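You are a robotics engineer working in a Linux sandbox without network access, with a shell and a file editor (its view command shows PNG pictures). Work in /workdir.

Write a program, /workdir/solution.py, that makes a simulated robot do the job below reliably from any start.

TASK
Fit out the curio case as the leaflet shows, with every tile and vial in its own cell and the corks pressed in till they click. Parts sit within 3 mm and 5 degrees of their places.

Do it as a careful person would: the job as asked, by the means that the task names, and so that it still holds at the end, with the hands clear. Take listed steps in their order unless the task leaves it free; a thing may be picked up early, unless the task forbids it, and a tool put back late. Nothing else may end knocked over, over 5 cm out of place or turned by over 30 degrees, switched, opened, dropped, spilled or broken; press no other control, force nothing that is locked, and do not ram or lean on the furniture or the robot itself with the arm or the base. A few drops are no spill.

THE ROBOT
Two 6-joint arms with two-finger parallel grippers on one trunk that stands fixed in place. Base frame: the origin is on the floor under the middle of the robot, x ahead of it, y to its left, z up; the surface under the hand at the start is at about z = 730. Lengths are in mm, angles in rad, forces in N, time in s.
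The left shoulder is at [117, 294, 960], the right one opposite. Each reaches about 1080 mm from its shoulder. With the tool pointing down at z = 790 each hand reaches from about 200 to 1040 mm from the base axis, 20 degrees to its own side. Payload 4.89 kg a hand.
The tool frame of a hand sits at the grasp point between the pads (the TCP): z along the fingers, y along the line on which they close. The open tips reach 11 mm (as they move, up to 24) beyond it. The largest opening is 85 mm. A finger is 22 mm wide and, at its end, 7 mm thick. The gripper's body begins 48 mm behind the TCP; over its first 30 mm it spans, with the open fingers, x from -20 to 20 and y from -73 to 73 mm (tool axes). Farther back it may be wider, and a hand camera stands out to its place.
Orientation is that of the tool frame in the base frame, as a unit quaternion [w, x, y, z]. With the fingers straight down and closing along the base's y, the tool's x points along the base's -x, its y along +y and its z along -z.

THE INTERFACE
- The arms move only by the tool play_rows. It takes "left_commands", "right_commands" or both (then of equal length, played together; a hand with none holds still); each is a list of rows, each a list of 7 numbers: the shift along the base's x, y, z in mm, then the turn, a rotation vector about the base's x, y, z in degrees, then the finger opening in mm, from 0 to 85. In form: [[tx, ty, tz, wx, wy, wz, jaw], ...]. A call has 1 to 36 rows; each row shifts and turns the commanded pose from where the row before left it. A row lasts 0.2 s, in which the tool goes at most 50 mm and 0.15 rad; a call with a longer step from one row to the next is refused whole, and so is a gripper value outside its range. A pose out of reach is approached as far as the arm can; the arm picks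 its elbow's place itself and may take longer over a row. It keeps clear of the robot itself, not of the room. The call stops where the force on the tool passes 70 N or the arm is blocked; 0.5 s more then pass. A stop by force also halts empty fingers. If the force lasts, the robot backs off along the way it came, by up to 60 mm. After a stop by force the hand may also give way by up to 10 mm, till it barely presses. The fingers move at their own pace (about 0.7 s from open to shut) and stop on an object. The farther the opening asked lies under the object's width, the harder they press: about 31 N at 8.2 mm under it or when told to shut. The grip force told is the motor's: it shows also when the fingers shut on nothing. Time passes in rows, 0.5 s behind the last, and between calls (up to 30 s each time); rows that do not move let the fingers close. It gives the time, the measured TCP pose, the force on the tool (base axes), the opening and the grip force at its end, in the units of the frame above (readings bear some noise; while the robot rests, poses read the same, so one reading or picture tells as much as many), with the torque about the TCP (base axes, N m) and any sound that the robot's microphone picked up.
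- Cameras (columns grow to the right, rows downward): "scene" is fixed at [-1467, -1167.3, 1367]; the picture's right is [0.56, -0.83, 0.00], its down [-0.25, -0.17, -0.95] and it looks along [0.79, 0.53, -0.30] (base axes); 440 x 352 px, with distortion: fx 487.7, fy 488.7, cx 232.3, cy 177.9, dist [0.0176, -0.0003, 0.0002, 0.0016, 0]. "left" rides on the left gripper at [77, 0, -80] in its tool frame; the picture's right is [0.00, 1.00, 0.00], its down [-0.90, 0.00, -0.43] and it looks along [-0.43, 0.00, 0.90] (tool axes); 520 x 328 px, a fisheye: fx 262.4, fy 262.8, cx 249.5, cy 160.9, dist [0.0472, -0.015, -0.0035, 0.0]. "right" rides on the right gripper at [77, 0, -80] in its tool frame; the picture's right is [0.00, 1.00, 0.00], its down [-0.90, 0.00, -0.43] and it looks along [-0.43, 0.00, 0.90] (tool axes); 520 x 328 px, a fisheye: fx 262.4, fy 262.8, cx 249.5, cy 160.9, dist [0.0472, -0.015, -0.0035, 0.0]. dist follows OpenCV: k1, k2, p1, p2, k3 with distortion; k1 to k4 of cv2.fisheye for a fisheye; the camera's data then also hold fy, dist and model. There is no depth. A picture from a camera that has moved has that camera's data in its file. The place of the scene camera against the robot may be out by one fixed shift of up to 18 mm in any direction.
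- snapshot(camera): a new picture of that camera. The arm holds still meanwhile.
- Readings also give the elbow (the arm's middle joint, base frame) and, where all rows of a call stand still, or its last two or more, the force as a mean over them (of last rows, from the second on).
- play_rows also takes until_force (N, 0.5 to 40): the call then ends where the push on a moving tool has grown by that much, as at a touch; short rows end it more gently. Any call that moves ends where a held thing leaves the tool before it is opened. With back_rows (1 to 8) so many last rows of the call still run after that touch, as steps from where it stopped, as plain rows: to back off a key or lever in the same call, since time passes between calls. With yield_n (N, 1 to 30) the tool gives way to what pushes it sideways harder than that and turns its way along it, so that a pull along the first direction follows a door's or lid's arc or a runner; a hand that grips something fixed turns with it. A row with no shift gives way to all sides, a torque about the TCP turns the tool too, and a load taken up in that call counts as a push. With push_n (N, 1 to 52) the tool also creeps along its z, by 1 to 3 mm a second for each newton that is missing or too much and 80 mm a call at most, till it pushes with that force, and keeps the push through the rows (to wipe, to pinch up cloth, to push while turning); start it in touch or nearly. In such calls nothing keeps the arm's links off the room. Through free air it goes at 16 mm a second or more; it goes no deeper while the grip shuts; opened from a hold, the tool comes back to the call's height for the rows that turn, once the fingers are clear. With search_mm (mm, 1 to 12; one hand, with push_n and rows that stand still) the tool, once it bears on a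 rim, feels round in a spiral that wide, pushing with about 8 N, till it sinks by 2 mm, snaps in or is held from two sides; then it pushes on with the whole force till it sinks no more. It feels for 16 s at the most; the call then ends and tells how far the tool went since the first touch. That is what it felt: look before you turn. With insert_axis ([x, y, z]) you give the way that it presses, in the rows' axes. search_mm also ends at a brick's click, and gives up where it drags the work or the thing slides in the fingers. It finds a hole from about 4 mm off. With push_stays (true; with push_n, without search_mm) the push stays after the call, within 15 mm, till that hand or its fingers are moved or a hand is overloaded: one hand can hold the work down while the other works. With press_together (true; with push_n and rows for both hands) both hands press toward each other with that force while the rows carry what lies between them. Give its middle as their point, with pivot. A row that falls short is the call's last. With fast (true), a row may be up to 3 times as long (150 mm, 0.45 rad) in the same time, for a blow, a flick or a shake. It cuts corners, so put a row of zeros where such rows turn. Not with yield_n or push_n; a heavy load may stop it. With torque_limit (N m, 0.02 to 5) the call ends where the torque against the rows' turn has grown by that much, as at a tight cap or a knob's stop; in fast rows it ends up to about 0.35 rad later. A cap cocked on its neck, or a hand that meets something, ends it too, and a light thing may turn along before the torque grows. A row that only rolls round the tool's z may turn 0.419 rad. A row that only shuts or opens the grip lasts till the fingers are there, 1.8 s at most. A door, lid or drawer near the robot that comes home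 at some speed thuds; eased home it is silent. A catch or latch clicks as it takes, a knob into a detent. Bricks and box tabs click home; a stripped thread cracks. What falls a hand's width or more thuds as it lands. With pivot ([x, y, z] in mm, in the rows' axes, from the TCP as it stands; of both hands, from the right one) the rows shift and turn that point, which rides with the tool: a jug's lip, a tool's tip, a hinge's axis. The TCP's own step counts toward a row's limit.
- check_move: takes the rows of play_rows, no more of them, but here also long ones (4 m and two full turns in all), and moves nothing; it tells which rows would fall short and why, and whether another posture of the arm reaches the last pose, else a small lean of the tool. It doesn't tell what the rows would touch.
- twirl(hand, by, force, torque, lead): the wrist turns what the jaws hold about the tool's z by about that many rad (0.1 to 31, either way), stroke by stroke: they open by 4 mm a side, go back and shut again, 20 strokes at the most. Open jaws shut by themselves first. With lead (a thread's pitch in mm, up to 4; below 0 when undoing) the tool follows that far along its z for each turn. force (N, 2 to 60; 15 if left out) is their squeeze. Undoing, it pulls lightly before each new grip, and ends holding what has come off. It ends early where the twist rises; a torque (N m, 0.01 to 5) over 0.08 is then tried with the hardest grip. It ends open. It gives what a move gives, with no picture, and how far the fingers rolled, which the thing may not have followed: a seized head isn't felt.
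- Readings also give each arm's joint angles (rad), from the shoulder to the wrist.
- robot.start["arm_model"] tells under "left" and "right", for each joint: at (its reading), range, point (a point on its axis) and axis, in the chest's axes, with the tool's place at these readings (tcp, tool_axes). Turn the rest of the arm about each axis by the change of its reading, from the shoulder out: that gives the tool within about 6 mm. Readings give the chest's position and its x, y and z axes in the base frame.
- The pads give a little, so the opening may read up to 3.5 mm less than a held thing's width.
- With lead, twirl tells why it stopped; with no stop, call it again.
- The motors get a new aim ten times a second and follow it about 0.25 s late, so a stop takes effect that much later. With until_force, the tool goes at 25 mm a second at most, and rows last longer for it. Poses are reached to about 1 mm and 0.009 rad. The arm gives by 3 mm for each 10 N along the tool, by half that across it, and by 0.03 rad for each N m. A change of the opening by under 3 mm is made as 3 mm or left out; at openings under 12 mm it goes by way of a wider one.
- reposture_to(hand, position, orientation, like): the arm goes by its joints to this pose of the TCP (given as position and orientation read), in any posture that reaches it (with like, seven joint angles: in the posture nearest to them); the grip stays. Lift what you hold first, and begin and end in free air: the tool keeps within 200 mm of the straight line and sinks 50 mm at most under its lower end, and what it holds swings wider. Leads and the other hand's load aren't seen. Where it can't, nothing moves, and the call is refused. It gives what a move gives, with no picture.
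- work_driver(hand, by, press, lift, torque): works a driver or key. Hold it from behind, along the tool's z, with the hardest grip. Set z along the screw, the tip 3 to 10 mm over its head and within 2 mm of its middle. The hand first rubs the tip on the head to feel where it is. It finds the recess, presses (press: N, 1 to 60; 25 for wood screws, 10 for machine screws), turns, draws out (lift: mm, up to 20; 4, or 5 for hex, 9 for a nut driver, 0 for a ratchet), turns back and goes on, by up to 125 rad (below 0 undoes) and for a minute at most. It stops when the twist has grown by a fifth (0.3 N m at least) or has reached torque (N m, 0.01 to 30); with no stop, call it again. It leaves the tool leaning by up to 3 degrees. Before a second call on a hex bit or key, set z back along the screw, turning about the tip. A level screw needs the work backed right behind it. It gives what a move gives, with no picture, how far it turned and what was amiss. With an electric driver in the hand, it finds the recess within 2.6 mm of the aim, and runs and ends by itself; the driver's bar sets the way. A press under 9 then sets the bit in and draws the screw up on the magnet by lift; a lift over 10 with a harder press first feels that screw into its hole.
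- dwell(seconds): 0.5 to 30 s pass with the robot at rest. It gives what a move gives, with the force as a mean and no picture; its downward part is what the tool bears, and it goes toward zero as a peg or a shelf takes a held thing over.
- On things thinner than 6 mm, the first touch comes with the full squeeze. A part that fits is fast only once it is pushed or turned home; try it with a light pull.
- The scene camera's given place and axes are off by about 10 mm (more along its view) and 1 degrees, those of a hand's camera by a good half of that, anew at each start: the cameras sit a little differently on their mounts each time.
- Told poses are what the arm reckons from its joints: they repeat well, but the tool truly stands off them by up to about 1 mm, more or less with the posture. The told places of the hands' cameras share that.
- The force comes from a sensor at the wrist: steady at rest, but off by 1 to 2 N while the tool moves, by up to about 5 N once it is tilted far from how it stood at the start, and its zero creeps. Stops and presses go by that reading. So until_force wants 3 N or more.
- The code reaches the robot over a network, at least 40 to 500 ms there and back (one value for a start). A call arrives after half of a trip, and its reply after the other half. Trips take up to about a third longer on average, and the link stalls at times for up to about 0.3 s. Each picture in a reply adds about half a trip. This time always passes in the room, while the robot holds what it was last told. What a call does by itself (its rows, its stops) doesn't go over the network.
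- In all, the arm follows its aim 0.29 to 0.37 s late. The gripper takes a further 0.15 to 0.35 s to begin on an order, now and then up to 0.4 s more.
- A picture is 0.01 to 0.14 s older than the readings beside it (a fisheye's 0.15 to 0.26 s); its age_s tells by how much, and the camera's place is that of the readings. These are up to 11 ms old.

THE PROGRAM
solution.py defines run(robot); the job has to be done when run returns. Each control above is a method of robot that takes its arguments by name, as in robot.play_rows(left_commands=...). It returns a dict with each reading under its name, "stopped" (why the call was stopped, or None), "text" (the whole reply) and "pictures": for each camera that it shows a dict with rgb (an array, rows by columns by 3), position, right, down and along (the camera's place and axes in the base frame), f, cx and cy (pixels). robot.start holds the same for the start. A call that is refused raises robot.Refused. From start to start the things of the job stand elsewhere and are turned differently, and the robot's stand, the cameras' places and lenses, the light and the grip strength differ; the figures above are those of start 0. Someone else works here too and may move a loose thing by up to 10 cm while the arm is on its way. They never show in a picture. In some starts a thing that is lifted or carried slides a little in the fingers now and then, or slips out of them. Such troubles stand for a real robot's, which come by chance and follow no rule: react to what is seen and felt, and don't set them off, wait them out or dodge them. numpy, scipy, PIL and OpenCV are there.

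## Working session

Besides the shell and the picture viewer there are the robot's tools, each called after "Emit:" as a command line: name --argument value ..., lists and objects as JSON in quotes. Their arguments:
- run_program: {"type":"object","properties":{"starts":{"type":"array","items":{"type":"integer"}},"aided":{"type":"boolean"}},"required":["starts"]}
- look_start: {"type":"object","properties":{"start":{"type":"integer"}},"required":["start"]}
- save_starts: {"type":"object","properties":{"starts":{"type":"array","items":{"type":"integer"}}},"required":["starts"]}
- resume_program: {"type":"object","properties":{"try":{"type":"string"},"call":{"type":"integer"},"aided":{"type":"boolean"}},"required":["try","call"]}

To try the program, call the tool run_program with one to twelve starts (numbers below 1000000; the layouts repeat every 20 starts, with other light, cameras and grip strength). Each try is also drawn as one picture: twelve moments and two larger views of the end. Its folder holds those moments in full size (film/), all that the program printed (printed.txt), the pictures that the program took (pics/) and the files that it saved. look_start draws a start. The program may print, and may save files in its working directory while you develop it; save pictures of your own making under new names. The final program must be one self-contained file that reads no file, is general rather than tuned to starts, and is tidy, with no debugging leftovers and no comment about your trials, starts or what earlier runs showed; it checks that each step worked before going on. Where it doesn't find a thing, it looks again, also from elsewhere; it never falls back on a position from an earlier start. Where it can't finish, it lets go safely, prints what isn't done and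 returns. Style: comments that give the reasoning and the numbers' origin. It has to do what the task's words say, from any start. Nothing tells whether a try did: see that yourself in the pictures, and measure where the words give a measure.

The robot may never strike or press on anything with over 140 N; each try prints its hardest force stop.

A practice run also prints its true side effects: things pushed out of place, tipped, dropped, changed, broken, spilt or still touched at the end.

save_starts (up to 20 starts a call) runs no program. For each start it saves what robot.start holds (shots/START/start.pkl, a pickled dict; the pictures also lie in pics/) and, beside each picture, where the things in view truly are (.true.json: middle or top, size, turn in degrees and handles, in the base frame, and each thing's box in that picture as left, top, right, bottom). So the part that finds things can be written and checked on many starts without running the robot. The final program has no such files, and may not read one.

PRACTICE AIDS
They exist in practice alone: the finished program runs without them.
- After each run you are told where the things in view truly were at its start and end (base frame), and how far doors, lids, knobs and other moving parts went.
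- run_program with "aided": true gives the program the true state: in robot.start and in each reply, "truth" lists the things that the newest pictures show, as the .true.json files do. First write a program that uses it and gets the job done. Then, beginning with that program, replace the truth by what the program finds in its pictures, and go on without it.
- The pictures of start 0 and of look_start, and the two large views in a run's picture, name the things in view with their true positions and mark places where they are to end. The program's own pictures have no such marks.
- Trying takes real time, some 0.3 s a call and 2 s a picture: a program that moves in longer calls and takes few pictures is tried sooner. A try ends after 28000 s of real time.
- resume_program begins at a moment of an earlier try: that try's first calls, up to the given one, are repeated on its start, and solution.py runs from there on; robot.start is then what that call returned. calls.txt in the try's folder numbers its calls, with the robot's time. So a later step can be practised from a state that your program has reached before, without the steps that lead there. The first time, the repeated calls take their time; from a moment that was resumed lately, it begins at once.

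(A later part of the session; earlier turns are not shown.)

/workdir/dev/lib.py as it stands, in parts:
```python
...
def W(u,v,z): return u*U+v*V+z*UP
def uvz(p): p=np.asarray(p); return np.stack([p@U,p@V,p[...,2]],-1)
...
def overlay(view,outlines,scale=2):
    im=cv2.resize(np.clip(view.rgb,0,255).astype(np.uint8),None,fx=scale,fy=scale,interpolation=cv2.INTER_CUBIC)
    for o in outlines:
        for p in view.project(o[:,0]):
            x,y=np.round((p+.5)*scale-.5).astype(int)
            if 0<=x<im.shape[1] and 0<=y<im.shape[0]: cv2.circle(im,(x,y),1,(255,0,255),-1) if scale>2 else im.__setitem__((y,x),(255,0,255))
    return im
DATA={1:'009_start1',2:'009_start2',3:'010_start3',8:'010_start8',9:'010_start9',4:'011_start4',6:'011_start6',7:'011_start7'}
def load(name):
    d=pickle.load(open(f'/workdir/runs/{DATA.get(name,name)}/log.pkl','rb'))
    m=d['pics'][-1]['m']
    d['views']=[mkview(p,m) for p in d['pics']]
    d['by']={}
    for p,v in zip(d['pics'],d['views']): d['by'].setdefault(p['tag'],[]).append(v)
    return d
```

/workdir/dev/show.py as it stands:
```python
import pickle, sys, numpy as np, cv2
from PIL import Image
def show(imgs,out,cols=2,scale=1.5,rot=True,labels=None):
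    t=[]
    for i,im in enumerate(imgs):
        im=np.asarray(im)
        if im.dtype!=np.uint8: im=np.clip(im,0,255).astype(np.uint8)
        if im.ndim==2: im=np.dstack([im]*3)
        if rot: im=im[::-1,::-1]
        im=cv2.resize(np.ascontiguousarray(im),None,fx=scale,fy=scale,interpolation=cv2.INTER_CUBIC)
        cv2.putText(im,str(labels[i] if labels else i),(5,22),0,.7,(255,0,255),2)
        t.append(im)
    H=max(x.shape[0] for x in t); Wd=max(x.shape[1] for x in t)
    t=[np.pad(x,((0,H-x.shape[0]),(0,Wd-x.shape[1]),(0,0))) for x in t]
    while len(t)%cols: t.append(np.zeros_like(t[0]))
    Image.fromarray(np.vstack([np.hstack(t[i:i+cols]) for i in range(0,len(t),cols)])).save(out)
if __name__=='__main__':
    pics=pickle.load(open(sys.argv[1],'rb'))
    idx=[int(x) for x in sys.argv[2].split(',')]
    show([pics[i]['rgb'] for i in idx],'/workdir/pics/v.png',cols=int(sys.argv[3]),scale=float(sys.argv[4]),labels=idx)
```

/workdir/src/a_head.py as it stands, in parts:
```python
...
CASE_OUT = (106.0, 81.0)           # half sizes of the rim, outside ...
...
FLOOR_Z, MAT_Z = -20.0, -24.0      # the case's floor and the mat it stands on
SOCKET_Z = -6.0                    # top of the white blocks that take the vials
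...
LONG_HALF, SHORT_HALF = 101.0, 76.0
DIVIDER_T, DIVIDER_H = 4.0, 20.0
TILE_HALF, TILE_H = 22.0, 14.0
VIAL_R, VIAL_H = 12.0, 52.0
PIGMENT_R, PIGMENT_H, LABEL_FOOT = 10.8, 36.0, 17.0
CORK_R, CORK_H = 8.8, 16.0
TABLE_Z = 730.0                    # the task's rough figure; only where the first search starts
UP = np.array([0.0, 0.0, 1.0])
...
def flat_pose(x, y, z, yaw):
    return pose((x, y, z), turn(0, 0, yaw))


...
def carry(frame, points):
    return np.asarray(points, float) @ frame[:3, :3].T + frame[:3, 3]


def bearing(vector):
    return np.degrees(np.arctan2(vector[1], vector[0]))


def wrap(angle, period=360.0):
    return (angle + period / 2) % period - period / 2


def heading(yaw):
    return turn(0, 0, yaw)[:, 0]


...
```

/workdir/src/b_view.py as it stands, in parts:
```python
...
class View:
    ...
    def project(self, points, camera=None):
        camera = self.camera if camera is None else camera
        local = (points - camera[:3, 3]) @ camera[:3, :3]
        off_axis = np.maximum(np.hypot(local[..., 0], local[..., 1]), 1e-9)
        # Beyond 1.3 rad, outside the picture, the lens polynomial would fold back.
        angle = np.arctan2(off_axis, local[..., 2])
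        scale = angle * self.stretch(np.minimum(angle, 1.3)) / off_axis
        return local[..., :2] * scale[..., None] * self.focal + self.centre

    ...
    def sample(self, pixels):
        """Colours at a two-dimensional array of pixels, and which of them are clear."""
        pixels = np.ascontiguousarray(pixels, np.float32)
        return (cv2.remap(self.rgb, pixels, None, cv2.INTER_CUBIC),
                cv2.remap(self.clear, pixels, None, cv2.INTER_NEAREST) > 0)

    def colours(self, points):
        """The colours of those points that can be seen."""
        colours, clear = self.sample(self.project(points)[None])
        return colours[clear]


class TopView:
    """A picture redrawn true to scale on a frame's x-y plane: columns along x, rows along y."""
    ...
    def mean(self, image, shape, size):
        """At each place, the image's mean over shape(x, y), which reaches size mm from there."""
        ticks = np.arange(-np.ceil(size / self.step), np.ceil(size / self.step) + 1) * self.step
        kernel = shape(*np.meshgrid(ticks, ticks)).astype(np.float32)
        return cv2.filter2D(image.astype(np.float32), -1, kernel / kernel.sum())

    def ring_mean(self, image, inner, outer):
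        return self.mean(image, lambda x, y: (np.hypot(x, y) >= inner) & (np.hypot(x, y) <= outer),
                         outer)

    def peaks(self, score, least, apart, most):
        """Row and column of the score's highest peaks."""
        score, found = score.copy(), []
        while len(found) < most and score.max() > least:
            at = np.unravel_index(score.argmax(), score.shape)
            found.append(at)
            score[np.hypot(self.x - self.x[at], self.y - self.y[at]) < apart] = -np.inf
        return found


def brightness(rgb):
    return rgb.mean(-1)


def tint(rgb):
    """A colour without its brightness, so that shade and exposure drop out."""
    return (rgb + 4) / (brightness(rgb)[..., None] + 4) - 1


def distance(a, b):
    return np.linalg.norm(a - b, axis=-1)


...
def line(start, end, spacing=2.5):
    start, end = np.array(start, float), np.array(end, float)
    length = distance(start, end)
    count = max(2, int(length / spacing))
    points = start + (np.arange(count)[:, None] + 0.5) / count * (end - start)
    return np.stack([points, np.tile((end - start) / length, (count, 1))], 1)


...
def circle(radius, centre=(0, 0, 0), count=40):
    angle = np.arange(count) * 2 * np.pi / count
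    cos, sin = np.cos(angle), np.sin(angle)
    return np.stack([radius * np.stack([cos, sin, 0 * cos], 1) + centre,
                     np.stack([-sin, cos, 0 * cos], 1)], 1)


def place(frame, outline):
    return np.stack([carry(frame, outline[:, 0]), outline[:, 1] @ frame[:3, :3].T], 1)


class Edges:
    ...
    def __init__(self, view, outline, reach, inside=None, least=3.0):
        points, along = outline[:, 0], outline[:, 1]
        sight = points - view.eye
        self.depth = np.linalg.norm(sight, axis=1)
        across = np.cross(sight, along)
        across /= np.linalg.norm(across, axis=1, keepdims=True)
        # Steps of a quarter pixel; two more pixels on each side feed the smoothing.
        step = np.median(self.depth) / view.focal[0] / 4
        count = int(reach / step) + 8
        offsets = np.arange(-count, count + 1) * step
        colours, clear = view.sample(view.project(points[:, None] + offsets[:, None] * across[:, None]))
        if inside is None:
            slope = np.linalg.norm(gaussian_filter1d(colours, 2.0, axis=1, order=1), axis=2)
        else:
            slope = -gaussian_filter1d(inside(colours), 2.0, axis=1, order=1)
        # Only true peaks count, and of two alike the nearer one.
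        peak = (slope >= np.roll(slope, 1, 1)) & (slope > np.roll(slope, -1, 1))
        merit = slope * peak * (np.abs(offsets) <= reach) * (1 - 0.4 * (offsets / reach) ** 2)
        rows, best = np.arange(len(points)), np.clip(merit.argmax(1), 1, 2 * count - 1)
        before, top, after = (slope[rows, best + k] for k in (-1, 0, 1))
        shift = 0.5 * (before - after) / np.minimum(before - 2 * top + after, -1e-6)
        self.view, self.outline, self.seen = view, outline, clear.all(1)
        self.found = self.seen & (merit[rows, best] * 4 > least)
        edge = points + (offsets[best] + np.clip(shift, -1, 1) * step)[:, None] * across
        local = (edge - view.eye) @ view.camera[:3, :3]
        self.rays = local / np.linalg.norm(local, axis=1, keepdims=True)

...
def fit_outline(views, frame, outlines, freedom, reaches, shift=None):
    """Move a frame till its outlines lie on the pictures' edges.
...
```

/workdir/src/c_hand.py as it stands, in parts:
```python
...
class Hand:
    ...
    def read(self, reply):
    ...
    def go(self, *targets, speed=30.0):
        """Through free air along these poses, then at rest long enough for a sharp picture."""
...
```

```bash
cd /workdir; python3 - <<'E'
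s=open('src/b_view.py').read()
# ground + foreign
s=s.replace('''    def peaks(self, score''','''    def against_ground(self):
        """Each place's brightness over that of the ground round it, and how unlike the ground it
        is, from 0 to 1. The ground is the median over 130 mm, wider than any part with its shadow."""
        filled = np.where(self.clear[..., None], self.rgb, np.median(self.rgb[self.clear], axis=0))
        ground = cv2.medianBlur(np.clip(filled, 0, 255).astype(np.uint8), int(65 / self.step) * 2 + 1)
        ratio = (brightness(self.rgb) + 4) / (brightness(ground) + 4)
        unlike = np.maximum(distance(tint(self.rgb), tint(ground + 0.0)) / 0.25, np.abs(np.log(ratio)) / 0.6)
        return ratio, np.minimum(unlike, 1.0)

    def peaks(self, score''')
s=s.replace('''        return (cv2.remap(self.rgb, pixels, None, cv2.INTER_CUBIC),''','''        return (np.maximum(cv2.remap(self.rgb, pixels, None, cv2.INTER_CUBIC), 0),''')
s=s.replace('''def place(frame, outline):''','''def box_outline(eye, half_x, half_y, height, creases=False, spacing=2.0):
    """A box's silhouette as seen from above, from the eye; with creases, its top's other edges too."""
    corners = np.array([(half_x, -half_y), (half_x, half_y), (-half_x, half_y), (-half_x, -half_y)])
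    faces = [eye[0] > half_x, eye[1] > half_y, eye[0] < -half_x, eye[1] < -half_y]
    lines = []
    for i, shows in enumerate(faces):
        start, end = corners[i], corners[(i + 1) % 4]
        inset = (end - start) / distance(start, end)
        fine = min(spacing, distance(start, end) / 8)
        for z in {0 if shows else height, height if creases else 0 if shows else height}:
            lines.append(line((*(start + inset), z), (*(end - inset), z), fine))
        if shows != faces[i - 1]:
            lines.append(line((*start, height - 1), (*start, 1), spacing) if shows
                         else line((*start, 1), (*start, height - 1), spacing))
    return np.vstack(lines)


def cylinder_outline(eye, radius, low, high, top_radius=None):
    """An upright cylinder's silhouette as seen from above, from the eye."""
    toward = bearing(eye)
    spread = np.degrees(np.arccos(radius / max(np.hypot(*eye[:2]), radius)))
    top, foot = circle(top_radius or radius, (0, 0, high)), circle(radius, (0, 0, low))
    near = np.abs(wrap(bearing(foot[:, 0].T) - toward)) < spread
    lines = [top[~near], foot[near]]
    if spread > 45:
        down, up = radius * heading(toward - spread), radius * heading(toward + spread)
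        lines += [line(down + high * UP, down + low * UP), line(up + low * UP, up + high * UP)]
    return np.vstack(lines)


def place(frame, outline):''')
open('src/b_view.py','w').write(s)
s=open('src/a_head.py').read()
s=s.replace('''def bearing(vector):''','''def local(frame, points):
    return (np.asarray(points, float) - frame[:3, 3]) @ frame[:3, :3]


def bearing(vector):''')
s=s.replace('''TABLE_Z = 730.0 ''','''WOOD_TINT, CORK_TINT = np.array([0.28, 0.0, -0.28]), np.array([0.33, 0.02, -0.35])
TABLE_Z = 730.0 ''')
open('src/a_head.py','w').write(s)
s=open('src/b_view.py').read()
s=s.replace('''        local = (points - camera[:3, 3]) @ camera[:3, :3]
        off_axis = np.maximum(np.hypot(local[..., 0], local[..., 1]), 1e-9)''','''        seen = local(camera, points)
        off_axis = np.maximum(np.hypot(seen[..., 0], seen[..., 1]), 1e-9)''').replace('np.arctan2(off_axis, local[..., 2])','np.arctan2(off_axis, seen[..., 2])').replace('return local[..., :2] * scale','return seen[..., :2] * scale')
s=s.replace('''        local = (edge - view.eye) @ view.camera[:3, :3]
        self.rays = local / np.linalg.norm(local, axis=1, keepdims=True)''','''        rays = local(view.camera, edge)
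        self.rays = rays / np.linalg.norm(rays, axis=1, keepdims=True)''')
open('src/b_view.py','w').write(s)
E
cat > src/e_parts.py <<'E'
# ----------------------------------------------------------------------------------------------
# The parts. A part's frame lies in the middle of its foot, z up.
# ----------------------------------------------------------------------------------------------
class Part:
    """A loose thing: where it was last seen, and where it has to go."""

    least_share = 0.6      # of its outline, for a sighting to count

    def __init__(self, frame):
        self.frame, self.share = frame, 0.0

    def eye(self, view, frame=None):
        return local(self.frame if frame is None else frame, view.eye)

    def fit(self, view, reaches=(5, 3, 1.5)):
        """Fit the outline to the picture, the part standing upright on the mat."""
        self.frame, self.share = fit_outline([view], self.frame, self.outlines, (6, 6, 0, 0, 0, 8), reaches)
        return self.share > self.least_share


class Divider(Part):
    def __init__(self, frame, half):
        super().__init__(frame)
        self.half = half

    def outlines(self, view, frame):
        # Brown wood has less blue in it than anything it is seen against.
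        return [(box_outline(self.eye(view, frame), self.half, DIVIDER_T / 2, DIVIDER_H),
                 lambda rgb: -rgb[..., 2])]

    @staticmethod
    def spot(view, ground, free):
        """Dark brown streaks of a divider's length."""
        top = overview(view, ground, DIVIDER_H / 2)
        ratio, _ = top.against_ground()
        wood = (distance(tint(top.rgb), WOOD_TINT) < 0.3) & (ratio < 0.85) & top.clear & free(top.points)
        count, labels = cv2.connectedComponents(np.uint8(top.ring_mean(wood, 0, 4) > 0.15))
        for label in range(1, count):
            points = top.points[wood & (labels == label)]
            if len(points) < 100:
                continue
            axis = np.linalg.eigh(np.cov(points.T))[1][:, -1]
            along = (points - points.mean(0)) @ axis
            middle = points.mean(0) + axis * (along.max() + along.min()) / 2
            for half in (LONG_HALF, SHORT_HALF):
                if -8 < np.ptp(along) - 2 * half < 16:
                    yield Divider(flat_pose(*middle[:2], ground, bearing(axis)), half)


class Tile(Part):
    def outlines(self, view, frame):
        eye = self.eye(view, frame)
        outline = box_outline(eye, TILE_HALF, TILE_HALF, TILE_H, creases=True)
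        return [(outline[~self.behind_knob(eye, outline[:, 0])], None)]

    @staticmethod
    def behind_knob(eye, points):
        """Which points the knob may hide; the knobs are up to 30 mm wide and 32 high."""
        hidden = np.zeros(len(points), bool)
        for z in TILE_H + np.arange(4, 33, 4):
            crossing = points + (eye - points) * ((z - points[:, 2]) / (eye[2] - points[:, 2]))[:, None]
            hidden |= np.hypot(crossing[:, 0], crossing[:, 1]) < 15
        return hidden

    @staticmethod
    def spot(view, ground, free):
        """Patches of a tile's size that are unlike the ground, with ground round them."""
        top = overview(view, ground, TILE_H / 2)
        _, unlike = top.against_ground()
        score = top.ring_mean(unlike, 12, TILE_HALF) - top.ring_mean(unlike, 36, 42)
        score *= (top.ring_mean(top.clear, 0, 30) > 0.97) & free(top.points)
        # A square's edges repeat every 90 degrees, so four times their bearing adds up.
        slope = cv2.Sobel(unlike, -1, 1, 0) + 1j * cv2.Sobel(unlike, -1, 0, 1)
        fourfold = np.abs(slope) * np.exp(4j * np.angle(slope))
        for at in top.peaks(score, 0.3, 40, 14):
            near = np.abs(np.hypot(top.x - top.x[at], top.y - top.y[at]) - 26) < 8
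            yield Tile(flat_pose(*top.points[at][:2], ground, np.angle(fourfold[near].sum(), deg=True) / 4))


class Vial(Part):
    def __init__(self, frame, colour):
        super().__init__(frame)
        self.colour = colour

    def outlines(self, view, frame):
        # The glass hardly shows; the pigment's top and the label of the same colour do.
        hue = self.colour / np.linalg.norm(self.colour)
        return [(cylinder_outline(self.eye(view, frame), VIAL_R, LABEL_FOOT, PIGMENT_H, PIGMENT_R),
                 lambda rgb: rgb @ hue)]

    @staticmethod
    def spot(view, ground, free, colour):
        """Round patches in a socket's colour."""
        top = overview(view, ground, (LABEL_FOOT + PIGMENT_H) / 2)
        for point in round_patches(top, alike(tint(top.rgb), colour) * free(top.points), VIAL_R):
            yield Vial(flat_pose(*point[:2], ground, 0), colour)


class Cork(Part):
    def outlines(self, view, frame):
        return [(cylinder_outline(self.eye(view, frame), CORK_R, CORK_H - CORK_HEAD, CORK_H),
                 lambda rgb: rgb[..., 0] - rgb[..., 2])]

    @staticmethod
    def spot(view, ground, free):
        """Round tan patches, lighter than the dividers' wood."""
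        top = overview(view, ground, CORK_H - CORK_HEAD / 2)
        light = top.against_ground()[0] > 0.7
        for point in round_patches(top, alike(tint(top.rgb), CORK_TINT) * light * free(top.points), CORK_R):
            yield Cork(flat_pose(*point[:2], ground, 0))


def overview(view, ground, height):
    """The top view at a height over the ground, out to 45 degrees from straight down."""
    half = view.eye[2] - ground
    return TopView(view, flat_pose(*view.eye[:2], ground + height, 0), half, half, half / 220)


def alike(tints, colour):
    """From 0 to 1: how well tints agree with a colour in hue and, at least by half, in strength."""
    strength = tints @ colour / (colour @ colour)
    astray = distance(tints, strength[..., None] * colour) / np.linalg.norm(colour)
    return np.clip(2 * strength, 0, 1) * (astray < 0.3 * strength)


def round_patches(top, image, radius):
    score = top.ring_mean(image, 0, radius - 1) - 2 * top.ring_mean(image, radius + 5, radius + 10)
    score *= top.ring_mean(top.clear, 0, radius + 3) > 0.97
    return [top.points[at] for at in top.peaks(score, 0.55, 2 * radius, 8)]


E
sed -i 's/^CORK_R, CORK_H = 8.8, 16.0/CORK_R, CORK_H, CORK_HEAD = 8.8, 16.0, 8.0/' src/a_head.py
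cat > dev/t1.py <<'E'
from lib import *
def ringtints(d):
    out=[]
    for c in d['sockets']:
        pts=carry(d['case'],circle(15,(*c,SOCKET_Z))[:,0])
        out.append(tint(np.median(np.vstack([v.colours(pts) for v in d['by']['calib']]),0)))
    return out
if __name__=='__main__':
  for s in DATA:
    d=load(s); case=d['case']; g=case[2,3]+MAT_Z
    free=lambda p:(np.abs(local(case,p)[...,:2])>np.add(CASE_OUT,12)).any(-1)
    rt=ringtints(d)
    print('==',s)
    for tag in sys.argv[2].split(','):
        v=d['by'][tag][0]; t=time.time()
        k=sys.argv[1]
        C={'D':lambda:Divider.spot(v,g,free),'T':lambda:Tile.spot(v,g,free),'C':lambda:Cork.spot(v,g,free),'V':lambda:[p for c in rt for p in Vial.spot(v,g,free,c)]}[k]()
        out=[]
        for p in C:
            p.fit(v); q=uvz(p.frame[:3,3]); out.append((round(q[0]/40),q[1],f"{q[0]:.1f},{q[1]:.1f}"+(f",{wrap(bearing(p.frame[:3,0])-45,90):.1f}" if k in 'DT' else '')+f"[{p.share*100:.0f}]"))
        print(tag,*[o[2] for o in sorted(out)],f'{time.time()-t:.1f}s')
E
cd dev; python3 t1.py D wideR,div,div2
```

```text
== 1
wideR 23.7,760.0,-0.2[94] 23.6,796.9,-0.4[79] 23.3,833.9,-0.1[89] 23.4,871.0,-0.3[85] 23.2,907.8,-0.3[88] 0.1s
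div 24.3,760.3,-0.1[75] 24.1,797.3,-0.1[86] 23.9,834.3,-0.2[89] 24.1,871.3,-0.4[94] 23.8,908.5,-0.2[92] 0.1s
div2 24.2,797.1,-0.2[87] 24.0,834.2,-0.2[86] 25.6,871.4,-0.4[77] 23.8,908.2,-0.2[88] 0.1s
== 2
wideR 24.0,758.9,0.2[93] 24.0,796.5,-0.1[94] 24.1,833.2,0.1[84] 24.1,870.0,-0.0[90] 24.2,907.1,-0.0[90] 0.1s
div 23.7,759.4,0.3[75] 23.9,796.5,0.1[94] 23.8,833.4,0.2[87] 24.0,870.5,0.1[89] 24.0,907.6,-0.0[88] 0.1s
div2 23.7,796.4,0.2[90] 23.9,833.5,0.1[84] 23.9,870.8,0.0[76] 24.1,907.6,0.0[89] 0.1s
== 3
wideR 23.2,759.9,-0.1[88] 23.4,797.0,-0.3[90] 23.2,834.0,-0.4[83] 23.2,870.9,-0.3[90] 22.7,907.9,-0.3[90] 0.1s
div 24.3,760.3,-0.2[71] 24.2,797.4,-0.3[93] 23.9,834.3,-0.2[89] 24.0,871.4,-0.3[93] 23.9,908.4,-0.5[90] 0.1s
div2 24.0,796.9,-0.3[90] 23.8,834.0,-0.3[86] 24.1,871.2,-0.2[91] 23.5,908.2,-0.3[91] 0.1s
== 8
wideR 22.5,759.7,0.2[81] 22.2,796.6,0.2[91] 22.3,833.5,0.3[90] 22.3,870.7,0.2[91] 22.5,907.6,0.3[89] 0.1s
div 22.7,759.9,0.1[84] 22.7,796.8,0.2[86] 22.8,833.8,0.2[84] 22.8,870.7,0.2[92] 22.9,907.8,0.1[91] 0.1s
div2 22.8,796.6,0.1[89] 22.9,833.7,0.1[88] 23.0,870.9,-0.0[78] 23.1,907.8,0.1[87] 0.1s
== 9
wideR 23.5,759.7,0.3[90] 23.3,796.8,0.3[81] 23.9,833.7,0.1[86] 23.7,870.7,0.0[86] 24.1,907.6,0.2[87] 0.1s
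div 23.6,759.7,0.2[63] 23.7,796.8,0.2[88] 23.6,833.8,0.2[80] 23.7,870.8,0.2[92] 23.8,907.9,0.1[92] 0.1s
div2 23.6,796.2,0.1[88] 23.6,833.4,0.1[79] 23.8,870.6,0.2[80] 23.8,907.6,0.1[86] 0.1s
== 4
wideR 23.2,759.9,0.2[96] 23.1,796.7,0.0[90] 23.0,833.8,0.2[86] 22.9,870.9,-0.1[89] 22.9,907.7,-0.1[91] 0.1s
div 23.2,759.9,0.5[77] 23.2,797.3,0.1[69] 23.3,834.3,0.0[89] 23.3,871.5,0.1[89] 23.3,908.3,0.0[98] 0.1s
div2 23.4,797.2,0.0[89] 23.4,834.2,0.1[82] 23.5,871.3,-0.0[92] 23.6,908.3,-0.0[92] 0.1s
== 6
wideR 23.4,758.8,-0.1[78] 23.0,795.8,0.1[77] 22.8,832.9,-0.0[76] 22.6,869.8,0.1[71] 22.5,906.7,-0.0[88] 0.1s
div 23.3,758.8,-0.1[57] 23.3,796.0,0.0[88] 23.2,832.9,0.0[88] 23.3,869.9,-0.1[92] 23.2,907.1,0.0[90] 0.1s
div2 23.5,795.6,0.0[88] 23.6,832.9,0.0[78] 23.6,870.0,-0.1[91] 23.6,906.9,-0.1[84] 0.1s
== 7
wideR 22.9,760.0,0.1[75] 22.9,796.9,0.1[86] 23.0,833.9,-0.0[83] 23.0,870.8,0.0[82] 22.8,907.6,-0.1[88] 0.1s
div 22.9,760.3,0.1[80] 23.0,797.1,0.1[86] 23.0,833.9,0.1[76] 23.1,871.1,0.0[92] 22.9,908.0,0.1[86] 0.1s
div2 23.2,797.1,0.1[86] 23.3,834.2,0.0[77] 23.4,871.1,0.1[80] 23.5,908.2,-0.0[77] 0.1s
```

```bash
cd /workdir/dev; python3 t1.py T wideL,tile,wideR; python3 t1.py V wideR,vial,wideL | cut -c1-200;  python3 t1.py C wideR,cork,wideL,div | cut -c1-200
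```

```text
== 1
wideL 465.9,704.6,-0.4[81] 465.2,794.9,-2.8[65] 465.2,874.4,2.5[68] 545.7,704.7,-3.1[80] 547.1,790.0,-4.2[65] 544.9,875.3,6.0[60] 625.9,705.0,7.3[78] 625.8,790.1,4.7[83] 625.6,875.6,1.6[71] 0.2s
tile 466.2,704.8,-0.1[90] 465.7,795.0,-1.9[74] 465.5,875.0,2.0[88] 546.2,710.3,-2.9[64] 550.8,790.7,-5.4[71] 626.5,705.2,6.8[67] 637.3,795.8,5.2[68] 0.2s
wideR -61.2,888.6,-6.4[32] -26.0,777.9,-0.9[44] -29.7,816.6,0.7[41] -7.5,683.3,-28.9[36] 69.9,777.7,-1.0[38] 119.7,699.9,-38.3[35] 102.4,893.8,-2.7[48] 177.8,1061.7,7.8[44] 451.9,788.6,-1.4[58] 467.6,706.4,-0.0[73] 545.5,701.7,-25.5[38] 0.3s
== 2
wideL 168.7,760.3,-0.0[31] 465.6,704.1,1.1[50] 464.8,794.2,-1.3[42] 465.9,874.0,2.8[72] 545.5,703.7,-2.8[77] 547.6,789.1,-2.9[59] 548.4,873.8,6.0[46] 625.7,703.8,7.2[64] 626.2,789.2,3.8[72] 0.2s
tile 465.2,708.5,-0.1[79] 465.1,793.6,-1.7[70] 465.4,874.0,1.9[76] 545.4,703.7,-2.9[90] 545.8,789.1,-5.0[96] 625.6,703.6,7.1[68] 626.2,788.9,5.1[79] 0.2s
wideR -25.8,777.6,-0.9[31] -26.0,817.0,1.4[34] -5.9,680.3,-36.4[21] 70.1,777.9,-0.6[34] 117.9,699.1,39.0[28] 101.6,889.9,0.5[22] 468.7,703.9,-1.3[64] 468.5,798.5,-4.0[45] 0.2s
== 3
wideL 169.6,747.5,11.7[29] 441.5,1020.8,-15.5[61] 465.6,705.2,-0.2[45] 470.5,795.2,-0.9[39] 465.3,875.0,2.9[65] 527.3,998.0,19.1[21] 545.8,705.0,-3.1[81] 547.3,790.8,-3.7[55] 545.2,875.7,6.1[61] 552.7,1065.6,1.3[44] 626.3,705.5,7.4[73] 626.2,791.0,4.3[79] 625.9,876.9,2.7[78] 0.3s
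tile 466.1,710.1,-0.2[86] 465.6,794.9,-2.3[69] 465.2,875.3,1.9[77] 460.5,965.6,2.2[44] 546.4,710.2,-2.4[70] 551.5,791.4,-5.1[73] 627.0,705.6,6.7[64] 637.5,793.0,-5.0[30] 0.2s
wideR -30.8,778.7,4.2[32] -25.0,817.3,2.0[37] -7.5,677.4,11.1[16] 73.5,779.2,1.0[42] 99.7,889.4,5.6[37] 120.9,698.6,-44.3[19] 200.2,1021.3,14.3[37] 468.8,706.9,-0.5[68] 0.2s
== 8
wideL 169.3,751.8,0.1[39] 464.2,704.7,-0.3[49] 464.4,795.1,-0.5[52] 469.8,876.1,-0.0[40] 544.3,704.4,-2.5[79] 545.5,789.7,-2.3[49] 544.6,875.2,5.5[53] 627.4,706.1,7.2[41] 624.7,789.6,4.6[80] 621.3,866.6,3.4[60] 0.2s
tile 464.6,704.5,-0.0[87] 464.6,794.3,-1.9[78] 464.9,874.9,2.5[81] 544.6,709.2,-2.9[68] 549.4,790.0,-4.9[67] 624.9,704.3,7.2[67] 625.0,789.4,5.2[74] 0.2s
wideR -27.9,778.2,0.3[36] -27.3,817.2,1.0[33] -9.0,683.5,-41.1[35] 71.6,780.6,2.1[35] 97.8,884.2,-3.6[38] 117.3,698.8,44.8[27] 464.8,703.8,-0.3[67] 464.4,798.0,-3.7[43] 0.2s
== 9
wideL 465.5,705.8,0.4[36] 465.2,795.2,-1.6[47] 465.9,875.4,3.0[62] 545.4,704.5,-3.0[80] 547.5,790.6,-3.4[59] 545.8,875.0,6.3[53] 629.3,706.6,7.3[45] 626.2,790.4,4.7[74] 626.5,875.8,2.1[76] 0.2s
tile 465.2,708.9,-0.1[87] 465.1,794.5,-1.6[71] 465.5,874.9,2.4[77] 545.4,709.2,-1.6[63] 550.4,790.1,-5.1[69] 626.6,704.1,7.2[60] 636.9,794.1,5.2[51] 0.2s
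wideR -27.9,779.1,2.1[32] -28.7,816.7,-0.5[28] -56.2,889.4,-7.7[23] -8.0,681.5,-41.5[17] 70.6,778.8,-3.9[25] 97.4,1032.7,8.7[64] 119.7,698.7,43.8[23] 100.4,889.0,7.1[36] 452.0,787.7,-4.1[41] 467.7,703.5,0.5[50] 0.3s
== 4
wideL 165.4,750.4,14.0[37] 427.7,1010.7,0.5[28] 465.3,705.4,-0.2[52] 465.6,795.5,-0.8[47] 465.1,875.9,3.4[72] 545.0,704.9,-3.2[80] 545.8,790.8,-7.0[57] 545.0,875.4,6.5[57] 625.5,705.2,6.9[69] 625.7,790.6,4.8[86] 625.7,875.4,2.7[68] 0.3s
tile 465.6,709.3,-0.2[92] 465.5,794.6,-1.7[68] 465.7,875.3,2.4[78] 550.2,709.3,-3.0[63] 551.0,790.8,-5.1[71] 626.0,704.9,7.2[65] 623.4,790.6,4.0[56] 663.0,711.8,8.0[39] 0.2s
wideR -26.9,778.0,0.7[38] -26.0,817.2,1.7[37] -6.4,681.3,-44.0[24] 72.8,778.9,-1.1[32] 99.0,889.7,6.8[33] 120.6,697.2,41.2[21] 466.4,704.9,-0.6[70] 466.6,789.9,-1.5[69] 546.2,704.7,-3.0[89] 0.2s
== 6
wideL 167.2,748.3,9.2[25] 432.4,1010.6,-0.7[16] 464.5,705.2,-1.4[35] 463.4,794.6,-1.9[38] 464.9,874.5,1.9[63] 544.8,704.4,-3.0[82] 546.9,790.1,-3.5[64] 544.5,875.0,5.5[47] 625.1,705.1,7.1[59] 625.4,790.5,4.6[68] 625.5,876.0,1.7[70] 0.2s
tile 465.1,708.7,-0.4[70] 464.8,793.5,-2.1[70] 465.0,874.0,1.9[76] 544.7,708.9,-3.1[52] 545.5,789.5,-4.6[89] 626.2,704.1,6.9[59] 622.0,789.4,4.5[53] 663.0,710.3,10.4[36] 0.2s
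wideR -25.4,777.5,-0.1[27] -27.6,816.4,3.2[28] -5.9,679.0,-24.1[16] 72.9,777.2,0.0[31] 99.1,888.3,6.2[34] 117.8,698.5,27.8[13] 451.6,789.5,-5.1[34] 466.4,703.0,3.6[43] 540.2,704.2,-1.8[43] 0.2s
== 7
wideL 160.6,745.8,9.1[34] 463.9,705.4,-2.7[44] 464.8,795.6,-1.7[59] 464.9,876.3,3.1[62] 488.4,1070.8,-11.8[39] 502.1,1021.7,-10.0[49] 545.0,704.9,-2.9[74] 547.0,790.6,-2.8[51] 545.0,875.7,5.8[56] 628.5,707.0,7.7[42] 625.4,790.0,4.5[72] 625.7,876.2,2.8[70] 0.3s
tile 465.0,707.9,-0.6[64] 464.8,795.2,-1.6[81] 465.1,875.4,2.2[79] 465.0,966.7,-0.7[51] 545.1,710.5,-3.4[66] 545.4,790.4,-5.1[90] 625.3,705.0,7.0[65] 636.4,795.4,5.3[62] 0.2s
wideR -27.1,780.0,2.3[47] -26.0,817.2,1.2[47] -6.3,680.0,-22.7[45] 73.0,780.9,0.2[44] 112.9,701.1,-10.9[43] 100.3,890.7,0.1[39] 451.5,788.6,-3.1[39] 466.8,704.2,0.9[50] 546.0,704.7,-2.9[76] 0.2s
== 1
wideR -9.1,688.9[43] 49.4,689.0[57] 110.4,690.2[48] 228.3,675.0[19] 271.2,676.4[19] 323.0,683.0[17] 455.3,789.0[0] 0.3s
vial -10.0,690.4[85] 50.5,690.8[83] 82.5,736.6[17] 111.3,691.1[85] 227.2,677.2[0] 0.2s
wideL 235.6,676.2[0] 304.8,671.5[0] 356.2,671.6[0] 546.8,705.7[37] 545.0,872.4[56] 627.8,875.9[37] 0.2s
== 2
wideR -9.0,688.0[48] 49.2,687.5[46] 115.0,687.9[48] 220.5,681.4[0] 273.1,681.0[19] 341.1,676.2[0] 456.3,787.5[0] 0.2s
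vial 50.3,690.0[83] 82.7,737.3[19] 85.5,769.0[0] 110.9,690.0[87] 228.1,675.8[0] 0.2s
wideL 234.0,677.2[0] 290.1,672.5[20] 355.4,678.3[0] 546.8,705.0[39] 545.6,871.7[52] 0.2s
== 3
wideR -9.1,689.3[52] 51.7,691.2[52] 110.2,690.4[48] 219.2,676.6[22] 194.5,1048.5[30] 285.9,672.6[0] 340.4,679.2[0] 456.7,787.0[0] 0.2s
vial -10.2,690.6[81] -15.4,743.9[0] 50.2,691.0[81] 80.2,734.8[0] 82.2,768.7[0] 83.1,803.0[0] 110.9,691.3[70] 226.8,677.4[0] 0.2s
wideL 235.3,676.6[0] 303.2,670.7[0] 355.5,678.1[15] 476.8,770.3[26] 546.4,706.6[37] 546.0,880.0[46] 628.0,876.8[30] 0.2s
== 8
wideR -17.6,688.1[20] 47.5,687.8[56] 108.8,689.5[57] 233.4,673.9[0] 280.6,681.5[22] 337.5,677.2[0] 453.0,786.8[0] 0.2s
vial -15.5,745.7[0] 49.7,690.4[80] 82.0,737.6[20] 83.4,768.7[0] 84.2,819.1[50] 110.3,690.2[87] 227.0,675.9[0] 0.2s
wideL 231.4,677.5[0] 289.6,681.2[22] 342.9,681.5[26] 481.2,764.7[0] 545.5,706.7[31] 544.4,872.6[52] 626.7,874.3[45] 0.2s
== 9
wideR -9.6,689.5[44] 48.6,688.5[59] 110.0,689.3[46] 219.7,682.2[20] 281.5,673.1[17] 339.4,676.8[0] 451.9,786.2[0] 0.2s
vial 49.9,690.8[85] 81.5,735.9[17] 110.9,690.6[78] 228.4,672.5[0] 0.2s
wideL 252.7,679.8[0] 302.6,671.9[0] 342.8,673.2[20] 478.7,768.8[22] 547.5,706.0[37] 546.3,879.3[43] 628.2,875.2[30] 0.2s
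== 4
wideR -15.3,688.7[28] 48.6,688.3[52] 109.9,690.3[50] 228.5,682.1[24] 285.6,677.5[0] 339.0,677.5[0] 451.9,794.4[26] 0.2s
vial -10.2,690.7[80] 50.2,690.7[85] 83.0,735.4[0] 110.9,690.7[85] 258.3,674.1[20] 226.4,676.3[0] 0.2s
wideL 252.0,678.9[17] 292.2,681.7[24] 354.7,672.2[0] 545.1,706.3[37] 545.7,879.7[41] 627.6,875.4[30] 0.2s
== 6
wideR -10.0,690.3[43] 48.8,687.2[52] 110.5,690.0[52] 233.7,675.9[0] 270.9,681.6[19] 320.7,675.5[0] 455.9,788.2[0] 0.2s
vial -16.5,743.4[0] 50.0,689.9[78] 80.6,735.4[13] 81.1,769.0[0] 83.7,819.5[20] 110.9,689.9[76] 258.4,673.6[24] 226.6,675.8[0] 0.2s
wideL 238.6,681.2[24] 302.7,674.8[15] 344.0,681.2[22] 481.1,763.9[0] 545.8,706.6[39] 545.5,879.1[46] 627.3,875.2[31] 0.2s
== 7
wideR -9.7,691.1[48] 50.9,690.4[57] 110.0,690.9[46] 107.4,891.7[28] 216.4,682.3[0] 270.3,681.4[15] 334.0,682.2[24] 456.0,788.1[0] 0.2s
vial 49.9,690.8[85] 81.7,736.5[17] 110.6,690.7[81] 258.9,673.0[17] 224.1,680.1[0] 0.2s
wideL 237.8,672.6[24] 290.0,672.9[22] 342.5,681.3[19] 507.0,1028.6[20] 545.6,706.8[41] 545.6,879.0[48] 627.3,875.4[30] 0.2s
== 1
wideR 113.5,689.8[0] 231.6,678.6[78] 287.2,679.0[61] 342.4,678.8[74] 475.9,688.2[22] 488.9,727.0[28] 461.8,778.4[33] 0.2s
cork 229.9,678.1[89] 285.3,678.4[93] 340.8,678.5[98] 0.1s
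wideL 221.3,678.0[41] 285.4,676.7[59] 334.7,678.2[50] 480.0,716.9[48] 478.8,802.1[39] 469.5,869.6[0] 547.0,708.9[0] 633.4,895.3[48] 0.2s
div 0.1s
== 2
wideR 113.9,688.6[0] 232.1,677.0[57] 287.2,676.6[57] 343.2,676.8[54] 477.8,684.5[24] 478.1,721.4[15] 462.9,775.5[22] 0.2s
cork 230.0,677.7[96] 285.4,677.8[93] 340.7,677.7[100] 0.1s
wideL 230.3,678.0[54] 284.8,677.2[50] 340.1,677.5[61] 450.2,690.6[48] 479.4,716.3[37] 477.6,808.9[28] 547.3,708.5[0] 0.2s
div 37.1,866.4[15] 83.0,831.0[37] 0.1s
== 3
wideR 84.0,759.4[48] 114.8,689.3[0] 231.9,678.8[72] 287.4,679.3[54] 343.4,679.3[48] 489.0,687.8[24] 478.9,725.9[28] 461.9,779.3[37] 0.2s
cork 230.3,678.3[96] 285.6,678.6[98] 341.4,679.0[96] 0.1s
wideL 230.9,677.0[61] 285.9,677.3[50] 340.9,677.7[65] 479.6,718.2[43] 478.4,801.7[30] 465.7,875.9[0] 548.6,709.6[0] 634.6,895.8[41] 0.2s
div 0.1s
== 8
wideR 82.6,758.2[41] 112.2,688.1[0] 229.7,677.1[80] 285.0,677.3[67] 340.1,676.6[57] 473.2,691.0[33] 483.6,776.9[24] 561.2,702.9[54] 0.2s
cork 229.0,678.3[96] 284.5,678.2[98] 339.9,678.0[98] 458.2,693.6[35] 0.1s
wideL 227.5,678.6[61] 274.9,678.8[46] 332.4,678.7[46] 477.9,717.5[43] 477.6,801.5[39] 462.3,876.6[0] 539.8,709.0[28] 632.7,892.5[36] 0.2s
div 84.1,831.5[30] 0.1s
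== 9
wideR 82.7,758.4[39] 62.6,1028.1[54] 113.1,688.4[0] 231.4,677.1[59] 286.7,677.1[61] 342.3,676.8[63] 476.9,722.1[30] 460.7,775.5[30] 0.2s
cork 229.4,678.6[85] 285.0,678.4[96] 340.6,678.3[96] 0.1s
wideL 228.8,679.3[52] 284.3,678.9[59] 333.5,679.1[46] 450.5,691.3[48] 479.5,717.7[46] 478.8,802.0[37] 547.3,710.0[0] 634.3,894.7[39] 0.2s
div 12.1,868.8[33] 39.9,866.9[0] 0.1s
== 4
wideR 83.8,758.2[50] 114.2,688.5[0] 230.8,678.2[72] 286.2,678.0[54] 341.5,677.8[52] 485.3,685.2[24] 476.4,723.3[26] 0.2s
cork 229.7,678.6[96] 285.1,678.5[100] 340.6,678.5[96] 0.1s
wideL 229.8,678.5[52] 284.9,678.6[57] 340.0,678.4[52] 479.3,717.9[39] 477.0,808.3[35] 464.9,870.2[0] 547.0,709.4[0] 634.2,894.0[46] 0.2s
div 34.8,874.0[28] 81.3,795.9[46] 0.1s
== 6
wideR 113.9,688.2[0] 106.0,864.5[30] 128.4,1038.4[45] 231.0,677.4[59] 286.4,677.3[50] 341.9,676.8[52] 473.7,688.8[24] 475.4,722.3[26] 0.2s
cork 229.4,677.5[98] 284.9,677.6[96] 340.5,677.6[96] 0.1s
wideL 228.9,678.1[48] 284.1,677.7[52] 339.5,677.6[61] 450.0,691.0[50] 452.7,717.1[26] 479.5,716.5[41] 542.4,711.0[28] 633.3,893.2[46] 0.2s
div 0.1s
== 7
wideR -60.1,865.3[37] 83.5,758.6[54] 83.4,832.5[35] 113.6,689.4[0] 230.9,677.4[59] 286.4,677.7[63] 341.5,677.5[57] 474.4,686.8[33] 0.2s
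cork 229.7,678.4[98] 285.3,678.5[100] 340.6,678.5[91] 0.1s
wideL 229.5,678.4[48] 284.2,678.3[52] 339.7,678.2[61] 449.3,692.4[43] 478.2,718.2[46] 477.9,802.6[37] 546.9,710.3[0] 634.2,894.2[41] 0.2s
div 6.6,871.4[13] 38.2,873.2[24] 81.0,795.4[52] 83.6,832.3[43] 108.5,903.6[41] 0.2s
```

```bash
cd /workdir/dev; cat > t2.py <<'E'
from t1 import *
ims=[]
for s in DATA:
    d=load(s); rt=ringtints(d); g=d['case'][2,3]+MAT_Z
    o=[]
    for tag in ('vial','wideR'):
        v=d['by'][tag][0]
        o.append([tint(np.median(v.colours(circle(5,W(u,690.5,g+36))[:,0]),0)) for u in (50,-10,110.5)])
    if s in (1,6,7): print(s,'rings',*rt,'\n   vials',*o[0],'\n   ',*o[1])
    if s in (4,6):
      for tag in ('vial','wideR','div2'):
        v=d['by'][tag][0]
        F=flat_pose(*W(50.3,690.5,g),0); o=place(F,cylinder_outline(local(F,v.eye),VIAL_R,LABEL_FOOT,PIGMENT_H,PIGMENT_R))
        c=v.project(F[:3,3]+25*UP).astype(int); im=overlay(v,[o],5)
        ims.append(im[max(0,c[1]-45)*5:(c[1]+45)*5,max(0,c[0]-45)*5:(c[0]+45)*5])
show(ims,'../pics/v.png',cols=3,scale=1)
E
python3 t2.py
```

```text
1 rings [ 0.82 -0.36 -0.45] [ 0.48  0.12 -0.61] [-0.35 -0.03  0.38] 
   vials [ 0.56 -0.25 -0.31] [-0.28 -0.02  0.3 ] [ 0.4  0.1 -0.5] 
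    [ 0.79 -0.35 -0.43] [-0.28 -0.03  0.3 ] [ 0.5   0.13 -0.63]
6 rings [ 0.47  0.11 -0.58] [ 0.79 -0.36 -0.43] [-0.34 -0.03  0.37] 
   vials [ 0.55 -0.25 -0.3 ] [-0.28 -0.03  0.32] [ 0.4  0.1 -0.5] 
    [ 0.75 -0.34 -0.4 ] [-0.28 -0.04  0.32] [ 0.47  0.11 -0.59]
7 rings [ 0.77 -0.34 -0.42] [ 0.46  0.13 -0.59] [-0.35 -0.04  0.39] 
   vials [ 0.51 -0.23 -0.28] [-0.28 -0.02  0.29] [ 0.38  0.11 -0.49] 
    [ 0.75 -0.34 -0.41] [-0.28 -0.03  0.31] [ 0.45  0.14 -0.6 ]
```

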